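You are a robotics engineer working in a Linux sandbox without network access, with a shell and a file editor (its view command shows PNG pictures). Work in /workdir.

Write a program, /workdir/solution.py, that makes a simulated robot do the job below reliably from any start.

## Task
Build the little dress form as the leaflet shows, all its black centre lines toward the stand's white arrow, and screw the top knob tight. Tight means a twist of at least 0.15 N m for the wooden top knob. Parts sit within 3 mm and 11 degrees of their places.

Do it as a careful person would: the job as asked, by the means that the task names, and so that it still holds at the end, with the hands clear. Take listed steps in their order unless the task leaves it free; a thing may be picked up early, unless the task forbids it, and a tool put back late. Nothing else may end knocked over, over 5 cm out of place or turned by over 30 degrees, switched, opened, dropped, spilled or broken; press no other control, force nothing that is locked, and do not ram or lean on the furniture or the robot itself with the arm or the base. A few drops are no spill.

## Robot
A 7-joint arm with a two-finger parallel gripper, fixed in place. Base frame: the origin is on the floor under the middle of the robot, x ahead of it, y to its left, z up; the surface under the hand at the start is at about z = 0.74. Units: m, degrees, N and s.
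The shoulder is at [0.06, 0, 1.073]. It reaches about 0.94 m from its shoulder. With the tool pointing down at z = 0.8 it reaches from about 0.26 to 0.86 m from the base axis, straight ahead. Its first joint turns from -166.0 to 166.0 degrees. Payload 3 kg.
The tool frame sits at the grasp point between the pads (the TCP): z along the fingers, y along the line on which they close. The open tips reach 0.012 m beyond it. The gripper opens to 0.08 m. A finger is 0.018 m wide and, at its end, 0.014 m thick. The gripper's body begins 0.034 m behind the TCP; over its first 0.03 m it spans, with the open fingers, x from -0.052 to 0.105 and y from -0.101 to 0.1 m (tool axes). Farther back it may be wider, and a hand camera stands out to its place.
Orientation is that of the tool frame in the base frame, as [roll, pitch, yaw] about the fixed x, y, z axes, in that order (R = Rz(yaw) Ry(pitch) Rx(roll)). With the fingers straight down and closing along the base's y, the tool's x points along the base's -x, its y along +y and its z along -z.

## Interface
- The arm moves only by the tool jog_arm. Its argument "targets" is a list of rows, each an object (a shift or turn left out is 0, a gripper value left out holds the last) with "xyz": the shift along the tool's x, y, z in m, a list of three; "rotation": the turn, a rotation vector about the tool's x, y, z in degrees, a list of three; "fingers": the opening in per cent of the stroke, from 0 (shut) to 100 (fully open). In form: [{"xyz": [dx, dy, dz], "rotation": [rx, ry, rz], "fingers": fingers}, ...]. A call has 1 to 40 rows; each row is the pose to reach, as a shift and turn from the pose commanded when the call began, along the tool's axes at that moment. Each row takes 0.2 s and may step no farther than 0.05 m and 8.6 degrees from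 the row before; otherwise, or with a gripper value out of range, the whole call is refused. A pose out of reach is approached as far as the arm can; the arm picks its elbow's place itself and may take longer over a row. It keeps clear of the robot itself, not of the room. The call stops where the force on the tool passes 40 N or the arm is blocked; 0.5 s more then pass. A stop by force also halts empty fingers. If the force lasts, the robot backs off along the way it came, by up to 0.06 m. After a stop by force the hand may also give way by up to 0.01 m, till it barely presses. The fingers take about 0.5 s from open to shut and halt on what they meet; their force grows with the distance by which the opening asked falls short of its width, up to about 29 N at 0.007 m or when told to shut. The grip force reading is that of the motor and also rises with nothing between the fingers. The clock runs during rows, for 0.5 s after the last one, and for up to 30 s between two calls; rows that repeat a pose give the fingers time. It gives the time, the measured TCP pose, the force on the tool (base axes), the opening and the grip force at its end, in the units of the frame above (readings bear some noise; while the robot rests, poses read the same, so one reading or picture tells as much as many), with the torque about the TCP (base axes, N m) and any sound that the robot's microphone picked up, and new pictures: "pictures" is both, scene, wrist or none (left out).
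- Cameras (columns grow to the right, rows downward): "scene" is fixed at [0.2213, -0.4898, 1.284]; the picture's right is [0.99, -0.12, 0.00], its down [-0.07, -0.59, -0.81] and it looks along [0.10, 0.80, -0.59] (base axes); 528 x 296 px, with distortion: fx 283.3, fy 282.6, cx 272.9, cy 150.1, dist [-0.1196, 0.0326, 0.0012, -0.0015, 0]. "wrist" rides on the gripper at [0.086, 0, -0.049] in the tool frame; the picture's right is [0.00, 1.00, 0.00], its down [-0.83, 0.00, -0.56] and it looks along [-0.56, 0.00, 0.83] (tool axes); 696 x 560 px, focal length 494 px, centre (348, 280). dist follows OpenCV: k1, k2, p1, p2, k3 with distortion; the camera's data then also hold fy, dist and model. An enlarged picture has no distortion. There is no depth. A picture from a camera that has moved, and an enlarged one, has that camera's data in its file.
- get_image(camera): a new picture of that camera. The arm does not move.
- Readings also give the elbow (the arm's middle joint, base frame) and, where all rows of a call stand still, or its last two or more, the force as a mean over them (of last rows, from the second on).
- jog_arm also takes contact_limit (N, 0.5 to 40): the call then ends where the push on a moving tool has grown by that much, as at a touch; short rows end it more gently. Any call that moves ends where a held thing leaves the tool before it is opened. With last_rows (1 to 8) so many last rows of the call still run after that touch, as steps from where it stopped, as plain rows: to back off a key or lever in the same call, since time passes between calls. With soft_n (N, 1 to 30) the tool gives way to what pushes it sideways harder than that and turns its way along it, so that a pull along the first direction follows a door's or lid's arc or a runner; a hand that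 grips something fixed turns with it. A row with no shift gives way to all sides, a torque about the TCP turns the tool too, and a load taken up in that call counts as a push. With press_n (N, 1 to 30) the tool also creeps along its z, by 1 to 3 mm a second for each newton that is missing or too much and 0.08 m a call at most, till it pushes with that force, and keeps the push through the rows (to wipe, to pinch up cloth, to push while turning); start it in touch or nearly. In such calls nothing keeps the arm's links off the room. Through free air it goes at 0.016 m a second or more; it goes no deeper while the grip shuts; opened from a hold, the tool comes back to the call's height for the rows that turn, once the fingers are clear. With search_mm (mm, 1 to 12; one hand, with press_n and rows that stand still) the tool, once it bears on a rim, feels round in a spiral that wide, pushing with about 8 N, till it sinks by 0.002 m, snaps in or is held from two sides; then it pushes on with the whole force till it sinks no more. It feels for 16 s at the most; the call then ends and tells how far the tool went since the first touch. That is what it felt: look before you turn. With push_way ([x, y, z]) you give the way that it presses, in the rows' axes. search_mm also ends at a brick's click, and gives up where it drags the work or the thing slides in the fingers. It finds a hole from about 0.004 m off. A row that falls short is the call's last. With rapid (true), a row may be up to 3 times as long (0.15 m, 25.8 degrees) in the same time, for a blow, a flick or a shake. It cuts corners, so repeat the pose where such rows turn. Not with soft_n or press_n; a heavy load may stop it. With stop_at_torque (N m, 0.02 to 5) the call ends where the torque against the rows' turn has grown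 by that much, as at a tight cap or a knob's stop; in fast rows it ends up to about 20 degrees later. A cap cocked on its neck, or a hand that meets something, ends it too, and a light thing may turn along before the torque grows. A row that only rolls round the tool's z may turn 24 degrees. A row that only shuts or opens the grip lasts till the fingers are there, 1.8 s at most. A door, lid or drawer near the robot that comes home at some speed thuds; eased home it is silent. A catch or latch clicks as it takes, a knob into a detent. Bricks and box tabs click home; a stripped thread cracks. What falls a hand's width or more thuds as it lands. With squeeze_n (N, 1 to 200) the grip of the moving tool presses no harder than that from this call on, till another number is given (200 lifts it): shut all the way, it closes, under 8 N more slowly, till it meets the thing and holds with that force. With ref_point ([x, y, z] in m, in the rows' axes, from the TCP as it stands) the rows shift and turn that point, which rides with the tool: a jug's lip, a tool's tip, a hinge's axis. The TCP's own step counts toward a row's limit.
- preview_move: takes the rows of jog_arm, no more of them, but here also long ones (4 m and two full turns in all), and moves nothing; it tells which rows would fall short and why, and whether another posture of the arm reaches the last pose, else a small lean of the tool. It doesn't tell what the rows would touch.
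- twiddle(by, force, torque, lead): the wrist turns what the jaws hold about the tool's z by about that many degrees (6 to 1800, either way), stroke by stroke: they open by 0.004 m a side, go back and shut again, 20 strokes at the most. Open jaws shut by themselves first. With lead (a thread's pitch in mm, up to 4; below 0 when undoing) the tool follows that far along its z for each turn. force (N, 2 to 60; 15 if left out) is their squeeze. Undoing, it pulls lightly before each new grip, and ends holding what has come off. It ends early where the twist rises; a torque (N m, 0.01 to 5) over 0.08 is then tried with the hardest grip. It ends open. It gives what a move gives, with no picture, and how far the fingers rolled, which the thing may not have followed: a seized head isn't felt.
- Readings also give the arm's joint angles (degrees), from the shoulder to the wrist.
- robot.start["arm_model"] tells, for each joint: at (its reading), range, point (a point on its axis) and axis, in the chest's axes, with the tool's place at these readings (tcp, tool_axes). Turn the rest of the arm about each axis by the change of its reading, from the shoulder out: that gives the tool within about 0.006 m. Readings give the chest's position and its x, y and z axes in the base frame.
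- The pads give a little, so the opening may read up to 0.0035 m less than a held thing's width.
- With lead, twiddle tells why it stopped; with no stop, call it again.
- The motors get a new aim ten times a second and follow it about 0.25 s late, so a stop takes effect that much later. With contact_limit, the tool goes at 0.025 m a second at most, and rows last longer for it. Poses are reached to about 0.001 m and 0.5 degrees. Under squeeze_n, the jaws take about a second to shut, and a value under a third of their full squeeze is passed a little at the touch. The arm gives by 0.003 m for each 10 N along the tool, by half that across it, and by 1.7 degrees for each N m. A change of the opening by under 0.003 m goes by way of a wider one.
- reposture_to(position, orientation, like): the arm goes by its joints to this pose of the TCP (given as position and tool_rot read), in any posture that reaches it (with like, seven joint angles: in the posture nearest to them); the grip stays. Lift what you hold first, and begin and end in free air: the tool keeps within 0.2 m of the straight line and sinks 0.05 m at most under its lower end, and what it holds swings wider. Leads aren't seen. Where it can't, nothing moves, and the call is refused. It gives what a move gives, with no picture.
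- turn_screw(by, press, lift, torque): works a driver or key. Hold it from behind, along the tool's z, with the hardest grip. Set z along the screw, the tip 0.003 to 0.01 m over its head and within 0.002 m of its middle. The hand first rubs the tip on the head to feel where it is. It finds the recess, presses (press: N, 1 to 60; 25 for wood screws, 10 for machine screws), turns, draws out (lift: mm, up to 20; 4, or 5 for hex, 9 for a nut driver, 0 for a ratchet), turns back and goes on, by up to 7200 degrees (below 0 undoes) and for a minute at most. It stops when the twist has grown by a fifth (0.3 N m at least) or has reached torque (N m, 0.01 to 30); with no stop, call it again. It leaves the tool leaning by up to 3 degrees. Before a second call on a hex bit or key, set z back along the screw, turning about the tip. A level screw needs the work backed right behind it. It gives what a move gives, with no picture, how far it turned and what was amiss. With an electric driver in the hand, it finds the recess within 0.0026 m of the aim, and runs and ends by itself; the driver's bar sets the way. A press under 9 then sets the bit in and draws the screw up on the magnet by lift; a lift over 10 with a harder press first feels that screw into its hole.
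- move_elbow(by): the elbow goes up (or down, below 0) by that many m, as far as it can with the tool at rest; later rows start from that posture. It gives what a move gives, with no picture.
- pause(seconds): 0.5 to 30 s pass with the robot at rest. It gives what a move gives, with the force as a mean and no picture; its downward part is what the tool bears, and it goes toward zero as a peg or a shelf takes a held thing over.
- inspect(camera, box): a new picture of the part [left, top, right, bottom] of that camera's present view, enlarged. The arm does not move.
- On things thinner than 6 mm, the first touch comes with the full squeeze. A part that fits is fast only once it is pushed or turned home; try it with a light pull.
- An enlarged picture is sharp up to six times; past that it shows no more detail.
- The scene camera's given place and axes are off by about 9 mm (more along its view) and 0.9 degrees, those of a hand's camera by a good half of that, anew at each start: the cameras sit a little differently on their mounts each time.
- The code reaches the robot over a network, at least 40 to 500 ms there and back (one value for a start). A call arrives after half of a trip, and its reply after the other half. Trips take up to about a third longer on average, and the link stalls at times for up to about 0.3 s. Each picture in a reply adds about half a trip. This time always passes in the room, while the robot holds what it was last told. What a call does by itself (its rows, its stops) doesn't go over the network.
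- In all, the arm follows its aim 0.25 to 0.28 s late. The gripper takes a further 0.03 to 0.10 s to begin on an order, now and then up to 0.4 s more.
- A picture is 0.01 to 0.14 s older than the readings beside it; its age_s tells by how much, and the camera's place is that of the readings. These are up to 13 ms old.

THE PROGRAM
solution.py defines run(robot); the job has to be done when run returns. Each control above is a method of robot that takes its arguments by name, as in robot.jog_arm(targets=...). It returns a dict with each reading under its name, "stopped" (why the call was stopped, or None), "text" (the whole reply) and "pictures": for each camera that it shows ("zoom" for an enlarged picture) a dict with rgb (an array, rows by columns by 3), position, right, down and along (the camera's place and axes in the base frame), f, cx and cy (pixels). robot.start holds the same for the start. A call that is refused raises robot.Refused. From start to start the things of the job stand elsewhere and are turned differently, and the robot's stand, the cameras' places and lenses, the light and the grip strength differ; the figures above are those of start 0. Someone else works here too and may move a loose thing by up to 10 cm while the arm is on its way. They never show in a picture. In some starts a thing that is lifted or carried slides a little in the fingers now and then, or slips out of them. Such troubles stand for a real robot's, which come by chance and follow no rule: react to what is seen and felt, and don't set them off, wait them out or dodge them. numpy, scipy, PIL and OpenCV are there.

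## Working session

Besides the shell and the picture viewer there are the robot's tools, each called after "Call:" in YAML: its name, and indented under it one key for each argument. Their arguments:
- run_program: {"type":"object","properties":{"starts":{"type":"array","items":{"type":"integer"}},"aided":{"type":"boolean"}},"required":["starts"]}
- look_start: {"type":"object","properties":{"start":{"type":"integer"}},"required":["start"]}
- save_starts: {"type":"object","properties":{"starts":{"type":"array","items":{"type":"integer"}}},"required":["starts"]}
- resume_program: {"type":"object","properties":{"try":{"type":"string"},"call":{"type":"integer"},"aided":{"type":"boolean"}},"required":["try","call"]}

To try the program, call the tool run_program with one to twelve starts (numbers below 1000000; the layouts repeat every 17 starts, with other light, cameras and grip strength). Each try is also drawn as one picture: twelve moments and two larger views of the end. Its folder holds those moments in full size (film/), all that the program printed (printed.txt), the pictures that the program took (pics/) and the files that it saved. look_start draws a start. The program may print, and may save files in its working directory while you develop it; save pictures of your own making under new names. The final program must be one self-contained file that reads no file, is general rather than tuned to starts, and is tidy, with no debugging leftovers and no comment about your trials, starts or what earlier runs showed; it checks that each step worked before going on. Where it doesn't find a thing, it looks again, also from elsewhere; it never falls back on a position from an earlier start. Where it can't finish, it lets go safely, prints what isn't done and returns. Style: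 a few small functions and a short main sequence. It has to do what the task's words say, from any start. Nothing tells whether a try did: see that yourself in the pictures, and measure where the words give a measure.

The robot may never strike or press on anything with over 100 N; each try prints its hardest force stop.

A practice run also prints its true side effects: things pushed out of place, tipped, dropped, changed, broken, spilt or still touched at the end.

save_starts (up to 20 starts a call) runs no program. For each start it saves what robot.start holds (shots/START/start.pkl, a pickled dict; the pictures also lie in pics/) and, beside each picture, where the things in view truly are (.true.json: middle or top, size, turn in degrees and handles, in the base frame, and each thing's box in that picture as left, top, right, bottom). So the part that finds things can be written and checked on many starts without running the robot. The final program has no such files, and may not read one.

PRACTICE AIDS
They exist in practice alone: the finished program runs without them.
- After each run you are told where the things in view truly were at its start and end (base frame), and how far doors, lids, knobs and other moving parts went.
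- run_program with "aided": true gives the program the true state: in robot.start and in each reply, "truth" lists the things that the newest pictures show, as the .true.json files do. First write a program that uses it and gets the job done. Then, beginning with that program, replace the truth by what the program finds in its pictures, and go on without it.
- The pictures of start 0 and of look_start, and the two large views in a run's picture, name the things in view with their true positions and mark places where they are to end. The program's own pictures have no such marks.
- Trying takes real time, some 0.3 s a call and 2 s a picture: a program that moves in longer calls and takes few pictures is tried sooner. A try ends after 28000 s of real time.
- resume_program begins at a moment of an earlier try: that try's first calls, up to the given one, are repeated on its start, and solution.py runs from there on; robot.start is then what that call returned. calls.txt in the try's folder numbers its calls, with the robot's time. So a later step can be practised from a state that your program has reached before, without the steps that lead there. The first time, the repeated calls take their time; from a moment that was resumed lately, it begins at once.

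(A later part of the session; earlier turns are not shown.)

View /workdir/m.png

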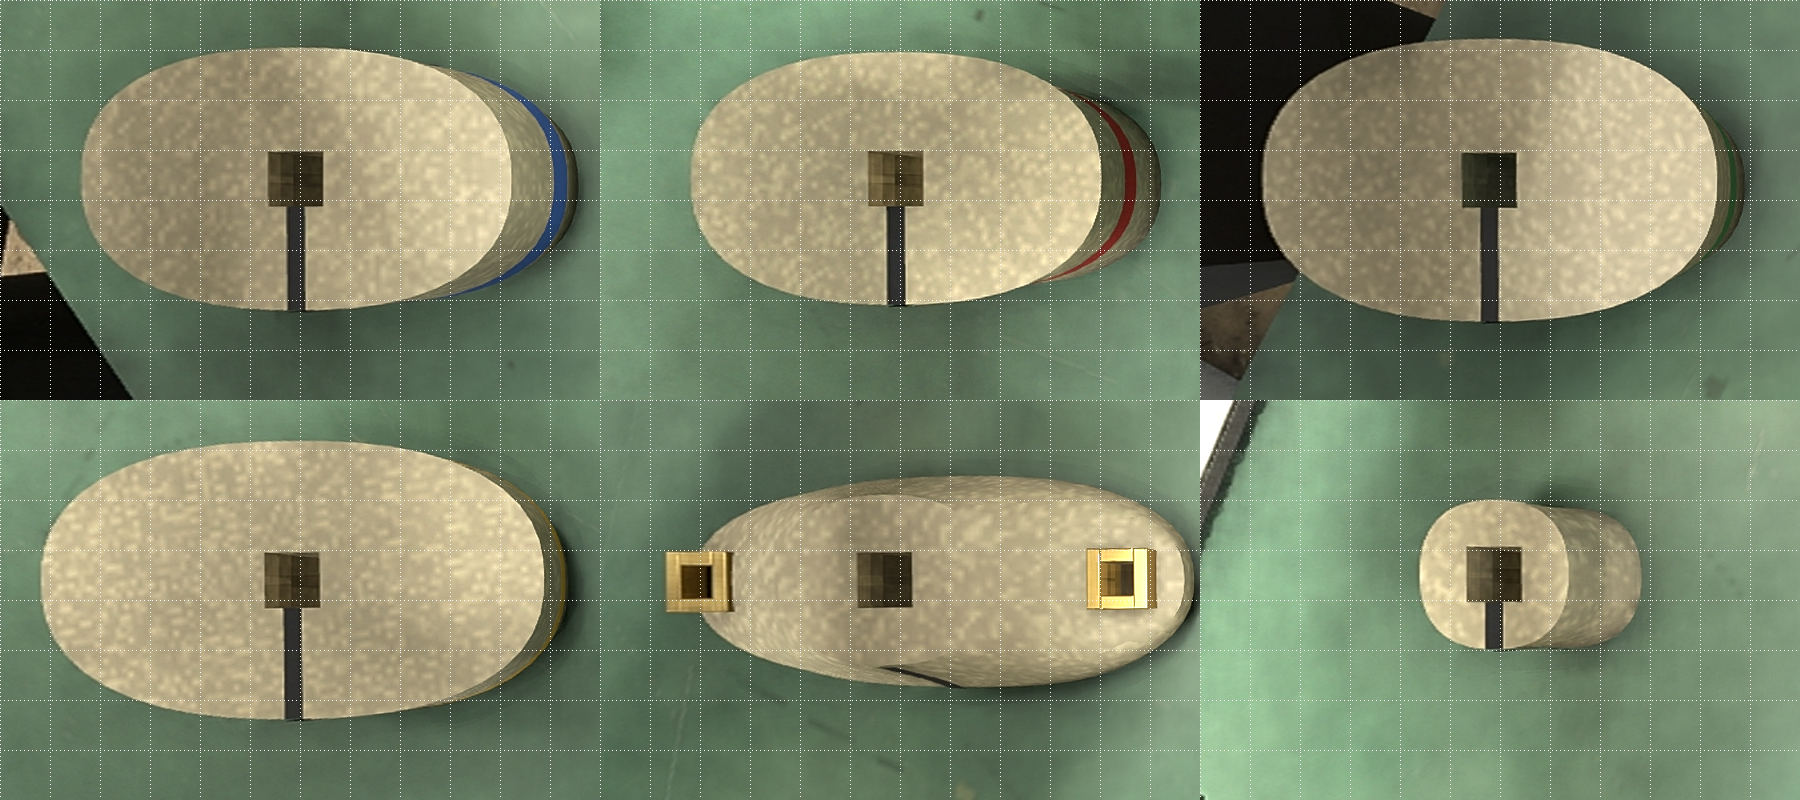

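```bash
cd /workdir && ls -la . src dev runs | head -120 && cat src/a_geometry.py
```

```text
.:
total 7520
drwxr-xr-x  8 agent agent    4096 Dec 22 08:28 .
drwxr-xr-x 22 root  root     4096 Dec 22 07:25 ..
drwxr-xr-x  2 agent agent    4096 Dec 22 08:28 dev
-rw-r--r--  1 agent agent     493 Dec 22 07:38 lay.py
-rw-r--r--  1 agent agent 2436346 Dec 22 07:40 leaf.png
-rw-r--r--  1 agent agent 1722575 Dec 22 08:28 m.png
-rw-r--r--  1 agent agent 3488692 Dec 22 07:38 m_scene.png
drwxr-xr-x  2 agent agent    4096 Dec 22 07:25 pics
drwxr-xr-x 31 agent agent    4096 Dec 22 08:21 runs
drwxr-xr-x 19 agent agent    4096 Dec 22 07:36 shots
-rw-r--r--  1 agent agent    6748 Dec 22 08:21 solution.py
drwxr-xr-x  2 agent agent    4096 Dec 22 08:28 src
drwxr-xr-x  3 agent agent    4096 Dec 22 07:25 start0

dev:
total 72
drwxr-xr-x 2 agent agent 4096 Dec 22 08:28 .
drwxr-xr-x 8 agent agent 4096 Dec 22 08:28 ..
-rw-r--r-- 1 agent agent 4164 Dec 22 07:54 aid1.py
-rw-r--r-- 1 agent agent 1268 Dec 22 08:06 aidlib.py
-rw-r--r-- 1 agent agent 2106 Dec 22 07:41 base.py
-rw-r--r-- 1 agent agent 2263 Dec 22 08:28 core0.py
-rw-r--r-- 1 agent agent  696 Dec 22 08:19 data.py
-rw-r--r-- 1 agent agent 2840 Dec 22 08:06 exp2.py
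-rw-r--r-- 1 agent agent 1146 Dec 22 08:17 exp3.py
-rw-r--r-- 1 agent agent 3374 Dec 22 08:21 exp4.py
-rw-r--r-- 1 agent agent  581 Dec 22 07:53 mont.py
-rw-r--r-- 1 agent agent 3200 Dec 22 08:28 mounts.pkl
-rw-r--r-- 1 agent agent  655 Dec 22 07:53 reach.py
-rw-r--r-- 1 agent agent  614 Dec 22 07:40 stitch.py
-rw-r--r-- 1 agent agent  724 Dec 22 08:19 v1.py
-rw-r--r-- 1 agent agent  447 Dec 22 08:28 v2.py
-rw-r--r-- 1 agent agent 1030 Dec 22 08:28 v3.py

runs:
total 124
drwxr-xr-x 31 agent agent 4096 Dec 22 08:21 .
drwxr-xr-x  8 agent agent 4096 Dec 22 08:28 ..
drwxr-xr-x  3 agent agent 4096 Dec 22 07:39 002_start14
drwxr-xr-x  4 agent agent 4096 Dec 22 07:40 003_start11
drwxr-xr-x  4 agent agent 4096 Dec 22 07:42 004_start0
drwxr-xr-x  4 agent agent 4096 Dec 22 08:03 005_start0
drwxr-xr-x  4 agent agent 4096 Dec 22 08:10 006_start0
drwxr-xr-x  4 agent agent 4096 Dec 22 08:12 007_start17
drwxr-xr-x  4 agent agent 4096 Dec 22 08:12 007_start18
drwxr-xr-x  4 agent agent 4096 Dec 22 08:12 007_start19
drwxr-xr-x  4 agent agent 4096 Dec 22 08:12 007_start20
drwxr-xr-x  4 agent agent 4096 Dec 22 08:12 007_start21
drwxr-xr-x  4 agent agent 4096 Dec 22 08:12 007_start22
drwxr-xr-x  4 agent agent 4096 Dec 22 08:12 007_start23
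drwxr-xr-x  4 agent agent 4096 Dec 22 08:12 007_start24
drwxr-xr-x  4 agent agent 4096 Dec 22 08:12 007_start25
drwxr-xr-x  4 agent agent 4096 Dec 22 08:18 008_start17
drwxr-xr-x  4 agent agent 4096 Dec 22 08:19 008_start24
drwxr-xr-x  4 agent agent 4096 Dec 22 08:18 008_start26
drwxr-xr-x  4 agent agent 4096 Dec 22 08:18 008_start27
drwxr-xr-x  4 agent agent 4096 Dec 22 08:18 008_start28
drwxr-xr-x  4 agent agent 4096 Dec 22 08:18 008_start29
drwxr-xr-x  4 agent agent 4096 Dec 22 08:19 008_start30
drwxr-xr-x  4 agent agent 4096 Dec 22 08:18 008_start31
drwxr-xr-x  4 agent agent 4096 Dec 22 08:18 008_start32
drwxr-xr-x  4 agent agent 4096 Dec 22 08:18 008_start33
drwxr-xr-x  4 agent agent 4096 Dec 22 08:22 009_start11
drwxr-xr-x  4 agent agent 4096 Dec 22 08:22 009_start16
drwxr-xr-x  4 agent agent 4096 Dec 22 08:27 009_start45
drwxr-xr-x  4 agent agent 4096 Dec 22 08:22 009_start50
drwxr-xr-x  4 agent agent 4096 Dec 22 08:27 009_start62

src:
total 12
drwxr-xr-x 2 agent agent 4096 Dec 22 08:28 .
drwxr-xr-x 8 agent agent 4096 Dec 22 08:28 ..
-rw-r--r-- 1 agent agent 1564 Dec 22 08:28 a_geometry.py
"""Builds the quarter-scale dress form of the leaflet, guided by the hand camera and by touch."""
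import itertools
from dataclasses import dataclass

import cv2
import numpy as np
from scipy import ndimage
from scipy.optimize import least_squares
from scipy.spatial import cKDTree
from scipy.spatial.transform import Rotation

MM = 0.001
UP = np.array([0.0, 0.0, 1.0])


class Setback(Exception):
    """A step did not work; it may be tried again."""


# ---------------------------------------------------------------- poses (4 x 4 matrices)

def frame(position=(0, 0, 0), turn=(0, 0, 0)):
    """The pose with that position and that rotation vector (degrees)."""
    pose = np.eye(4)
    pose[:3, :3] = Rotation.from_rotvec(np.array(turn, float), degrees=True).as_matrix()
    pose[:3, 3] = position
    return pose


def upright(xy, z, yaw):
    return frame([xy[0], xy[1], z], [0, 0, yaw])


def apply(pose, points):
    return np.asarray(points, float) @ pose[:3, :3].T + pose[:3, 3]


def inverse(pose):
    return np.linalg.inv(pose)


def raised(pose, height):
    return frame(height * UP) @ pose


def turn_of(pose):
    return Rotation.from_matrix(pose[:3, :3]).as_rotvec(degrees=True)


def bearing(vector):
    return np.degrees(np.arctan2(vector[1], vector[0]))


def toward(angle):
    return np.array([np.cos(np.radians(angle)), np.sin(np.radians(angle)), 0.0])


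def wrap(angle, low=-180.0):
    return (angle - low) % 360 + low


def distance(a, b):
    """Horizontal distance between two poses."""
    return np.linalg.norm(a[:2, 3] - b[:2, 3])
```

```bash
cd /workdir && cat dev/base.py dev/aidlib.py dev/data.py dev/core0.py dev/v3.py dev/mont.py
```

```text
import numpy as np, cv2, pickle
from scipy.spatial.transform import Rotation as Rot

class Arm:
    def __init__(s, robot):
        s.r = robot; s.last = robot.start
    @property
    def p(s): return np.array(s.last['position'], float)
    @property
    def R(s): return Rot.from_euler('xyz', s.last['tool_rot'], degrees=True).as_matrix()
    def call(s, name, **kw):
        out = getattr(s.r, name)(**kw)
        if 'position' in out: s.last = out
        return out
    def move(s, p, R=None, fingers=None, step=0.04, astep=7.5, **kw):
        p0, R0 = s.p, s.R
        R = R0 if R is None else R
        d = R0.T @ (np.array(p) - p0); rv = Rot.from_matrix(R0.T @ R).as_rotvec(degrees=True)
        n = int(max(1, np.ceil(np.linalg.norm(d) / step), np.ceil(np.linalg.norm(rv) / astep)))
        n = min(n, 40)
        rows = [dict(xyz=list(d * (i + 1) / n), rotation=list(rv * (i + 1) / n)) for i in range(n)]
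        if fingers is not None:
            for r in rows: r['fingers'] = fingers
        return s.call('jog_arm', targets=rows, **kw)

def down(head, tilt=0):
    """camera looks toward heading `head` (deg); tilt>0 swings fingers toward heading"""
    return (Rot.from_euler('z', head, degrees=True) * Rot.from_euler('y', -tilt, degrees=True) * Rot.from_euler('xyz', [180, 0, 180], degrees=True)).as_matrix()
CAM_P = np.array([0.086, 0, -0.049]); CAM_A = np.array([-0.5612, 0, 0.8276])
def look_pose(target, head, tilt, dist):
    R = down(head, tilt)
    return np.array(target) - dist * (R @ CAM_A) - R @ CAM_P, R
def save(name, pic):
    cv2.imwrite(name + '.png', pic['rgb'][:, :, ::-1])
def proj(pic, P):
    d = np.asarray(P, float) - pic['position']
    z = d @ pic['along']
    return np.stack([pic['cx'] + pic['f'] * (d @ pic['right']) / z, pic['cy'] + pic['f'] * (d @ pic['down']) / z], -1)
def zoom_at(robot, pic, P, w=116, cam='wrist'):
    u, v = proj(pic, P); H, W = pic['rgb'].shape[:2]; h = w * H / W
    l = np.clip(u - w / 2, 0, W - w); t = np.clip(v - h / 2, 0, H - h)
    return robot.inspect(camera=cam, box=[int(l), int(t), int(l + w), int(t + h)])['pictures']['zoom']
def wrap(a): return (a + 180) % 360 - 180
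def j7ok(xy, head):
    j7 = wrap(np.degrees(np.arctan2(xy[1], xy[0] - 0.06)) - head)
    if j7 > 115: j7 -= 360
    return j7 if j7 > -205 else None
def fmt(o): return f"t={o['t']} p={o['position']} rot={o['tool_rot']} F={o['contact_force']} M={o['moment']} gap={o['finger_gap']} g={o['grasp_force']} stop={o['stopped']}"
def travel(a, p, head, z=1.06, fingers=None):
    """joint-7-aware travel"""
    if a.p[2] < z - 0.002: a.move([a.p[0], a.p[1], z])
    p0, R0 = a.p, a.R
    j_now = a.last['joint angles']
    h0 = np.degrees(np.arctan2(-R0[1, 0], -R0[0, 0]))
    az0 = np.degrees(np.arctan2(p0[1], p0[0] - 0.06)); az1 = np.degrees(np.arctan2(p[1], p[0] - 0.06))
    dh = (az1 - j7ok(p, head)) - (az0 - j_now[6]); dh = dh + wrap(head - h0 - dh)
    n = int(max(1, np.ceil(abs(dh) / 8), np.ceil(np.linalg.norm(np.array([p[0], p[1], z]) - p0) / 0.04)))
    k = int(np.ceil(abs(dh) / 150)) or 1
    for i in range(k):
        f = (i + 1) / k
        a.move(p0 + f * (np.array([p[0], p[1], z]) - p0), down(h0 + dh * f), fingers=fingers)
def settle(a, p, R):
    for i in range(3):
        e = np.linalg.norm(a.p - p)
        if e < 0.0003: break
        a.move(p, R)
    print('   settle', i, np.round((a.p - p) * 1000, 1))
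import pickle, glob, json, numpy as np, cv2
def load(s):
    f=sorted(glob.glob(f'/workdir/runs/00[78]_start{s}/shots.pkl'))[-1]
    return pickle.load(open(f,'rb'))
def ortho(pic, z=0.74, box=(-0.35,1.15,-0.35,1.15), res=0.003):
    x,y=np.meshgrid(np.arange(box[0],box[1],res),np.arange(box[3],box[2],-res))
    d=np.stack([x,y,np.full_like(x,z)],-1)-pic['position']; w=d@pic['along']
    w=np.where(w>0.01,w,1e-9)
    u=pic['cx']+pic['f']*(d@pic['right'])/w; v=pic['cy']+pic['f']*(d@pic['down'])/w
    H,W=pic['rgb'].shape[:2]
    return cv2.remap(pic['rgb'],u.astype('f4'),v.astype('f4'),cv2.INTER_LINEAR),(u>0)&(u<W-1)&(v>0)&(v<H-1),np.hypot(u-W/2,(v-H/2)*.3)+1e3*((v>430)&(abs(u-348)>150))
import sys; sys.path.insert(0,'/workdir/dev')
exec(open('/workdir/src/a_geometry.py').read())
from data import load, pickle
from mont import mont
class V:
    def __init__(s,pic,mount=np.eye(4)):
        s.rgb=pic['rgb']; s.given=np.eye(4); s.given[:3,:3]=Rotation.from_matrix(np.column_stack([pic['right'],pic['down'],pic['along']])).as_matrix(); s.given[:3,3]=pic['position']
        s.pose=s.given@mount; s.f=pic['f']; s.c=np.array([pic['cx'],pic['cy']])-.5
    def pixels(s,P):
        q=(P-s.pose[:3,3])@s.pose[:3,:3]; return s.c+s.f*q[...,:2]/q[...,2:]
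    def rect(s,T,half,res):
        x,y=np.meshgrid(np.arange(-half[0],half[0],res)+res/2,-(np.arange(-half[1],half[1],res)+res/2))
        uv=s.pixels(apply(T,np.stack([x,y,0*x],-1))).astype('f4')
        return cv2.remap(s.rgb,uv[...,0],uv[...,1],cv2.INTER_CUBIC)
def hole_px(v,P,r):
    u=v.pixels(P); k=v.f/np.linalg.norm(P-v.pose[:3,3]); R=int(k*r)
    if not(R<u[0]<696-R and R<u[1]<560-R): return None
    g=v.rgb.astype('f4').mean(2); x0,y0=int(u[0]-R),int(u[1]-R); w=g[y0:y0+2*R,x0:x0+2*R]
    w=cv2.resize(w,None,fx=4,fy=4,interpolation=cv2.INTER_CUBIC)
    hi=np.percentile(w,70); m=(w<.62*hi).astype('u1'); ks=int(k*.0055*4)|1
    m=cv2.morphologyEx(m,cv2.MORPH_OPEN,cv2.getStructuringElement(cv2.MORPH_ELLIPSE,(ks,ks)))
    n,l,st,c=cv2.connectedComponentsWithStats(m)
    for i in range(1,n):
        x,y,ww,hh,a=st[i]
        if x>0 and y>0 and x+ww<m.shape[1] and y+hh<m.shape[0] and .5<a/(k*.011*4)**2<1.1: return (c[i]+.5)/4-.5+[x0,y0]
def truth_mount(obs):
    """obs: list of (pic, truth list)"""
    rows=[]
    for pic,tr in obs:
        v=V(pic)
        for t in tr:
            if t['name'].split()[0] in('hip','waist','rib','chest') and t['foot_top_z'][0]<.741 and 'box' in t:
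                P=np.array([*t['centre'][:2],.74+t['size'][2]]); u=hole_px(v,P,.021)
                if u is not None: rows.append((v,P,u))
    def res(x):
        out=[]
        for v,P,u in rows:
            v.pose=v.given@frame(x[:3]*MM,x[3:]); out.append((v.pixels(P)-u)*np.linalg.norm(P-v.pose[:3,3])/v.f/MM)
        return np.concatenate(out+[x[:3]/10,x[3:]])
    r=least_squares(res,np.zeros(6),loss='soft_l1',f_scale=.5)
    return frame(r.x[:3]*MM,r.x[3:]),r.x,len(rows),np.median(abs(r.fun))
exec(open('/workdir/dev/core0.py').read())
M={}
for s in range(17,34):
    shots,T=load(s); m,x,n,e=truth_mount([(o['pictures']['wrist'],o['truth']) for _,o in shots]); M[s]=m
    if s<22: print(s,x.round(2),n,round(e,2))
for s in (45,62):
    sh=pickle.load(open(f'runs/009_start{s}/shots.pkl','rb'))
    m,x,n,e=truth_mount([(o['pictures']['wrist'],o['truth']) for _,_,o,_ in sh]); M[s]=m; print(s,x.round(2),n,round(e,2))
pickle.dump(M,open('dev/mounts.pkl','wb'))
sh=pickle.load(open(f'runs/009_start45/shots.pkl','rb')); out=[]
for n in('hip','waist','rib','chest','shoulder','neck'):
    o=[o for t,nm,o,_ in sh if t=='pre' and nm.startswith(n)][-1]; t=[t for t in o['truth'] if t['name'].startswith(n)][0]
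    im=V(o['pictures']['wrist'],M[45]).rect(upright(t['centre'],.74+t['size'][2],t['yaw']),(.06,.04),.0002)
    im=np.clip(im*(220/np.percentile(im,99)),0,255).astype('u1')
    for k in range(0,600,50): im[::4,k]=255
    for k in range(0,400,50): im[k,::4]=255
    out.append(im[:,:,::-1].copy())
mont(out,'m.png',3)
import sys, cv2, numpy as np
def mont(files, out, cols=3, w=None):
    ims=[cv2.imread(f) if isinstance(f,str) else f for f in files]
    w=w or ims[0].shape[1]
    ims=[cv2.resize(i,(w,int(round(i.shape[0]*w/i.shape[1]))),interpolation=cv2.INTER_AREA) for i in ims]
    h=max(i.shape[0] for i in ims)
    W=np.zeros((h*((len(ims)+cols-1)//cols),w*cols,3),np.uint8)
    for k,i in enumerate(ims): W[(k//cols)*h:(k//cols)*h+i.shape[0],(k%cols)*w:(k%cols+1)*w]=i
    cv2.imwrite(out,W)
if __name__=='__main__':
    mont(sys.argv[4:], sys.argv[1], int(sys.argv[2]), int(sys.argv[3]))
```

View /workdir/start0/pics/000_scene.png

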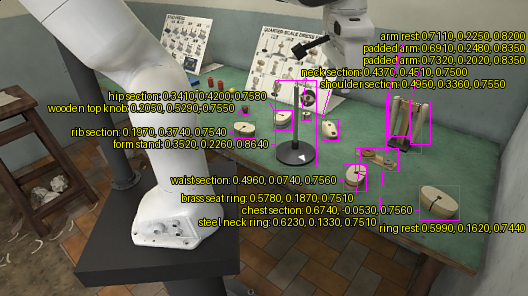

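View /workdir/start0/pics/000_wrist.png

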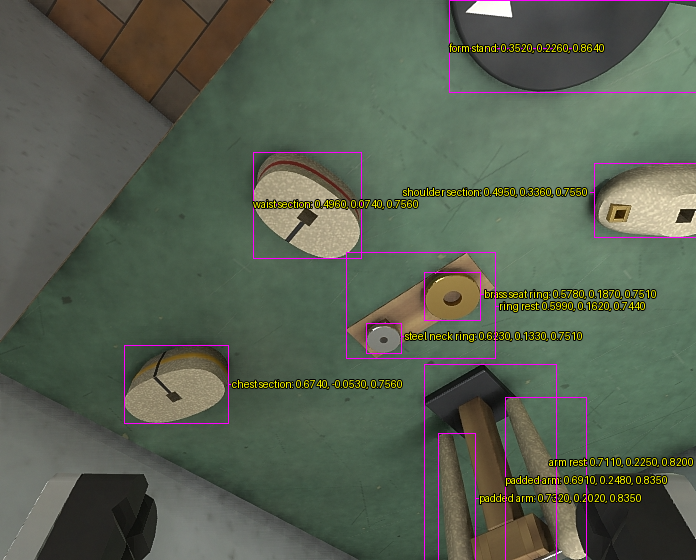

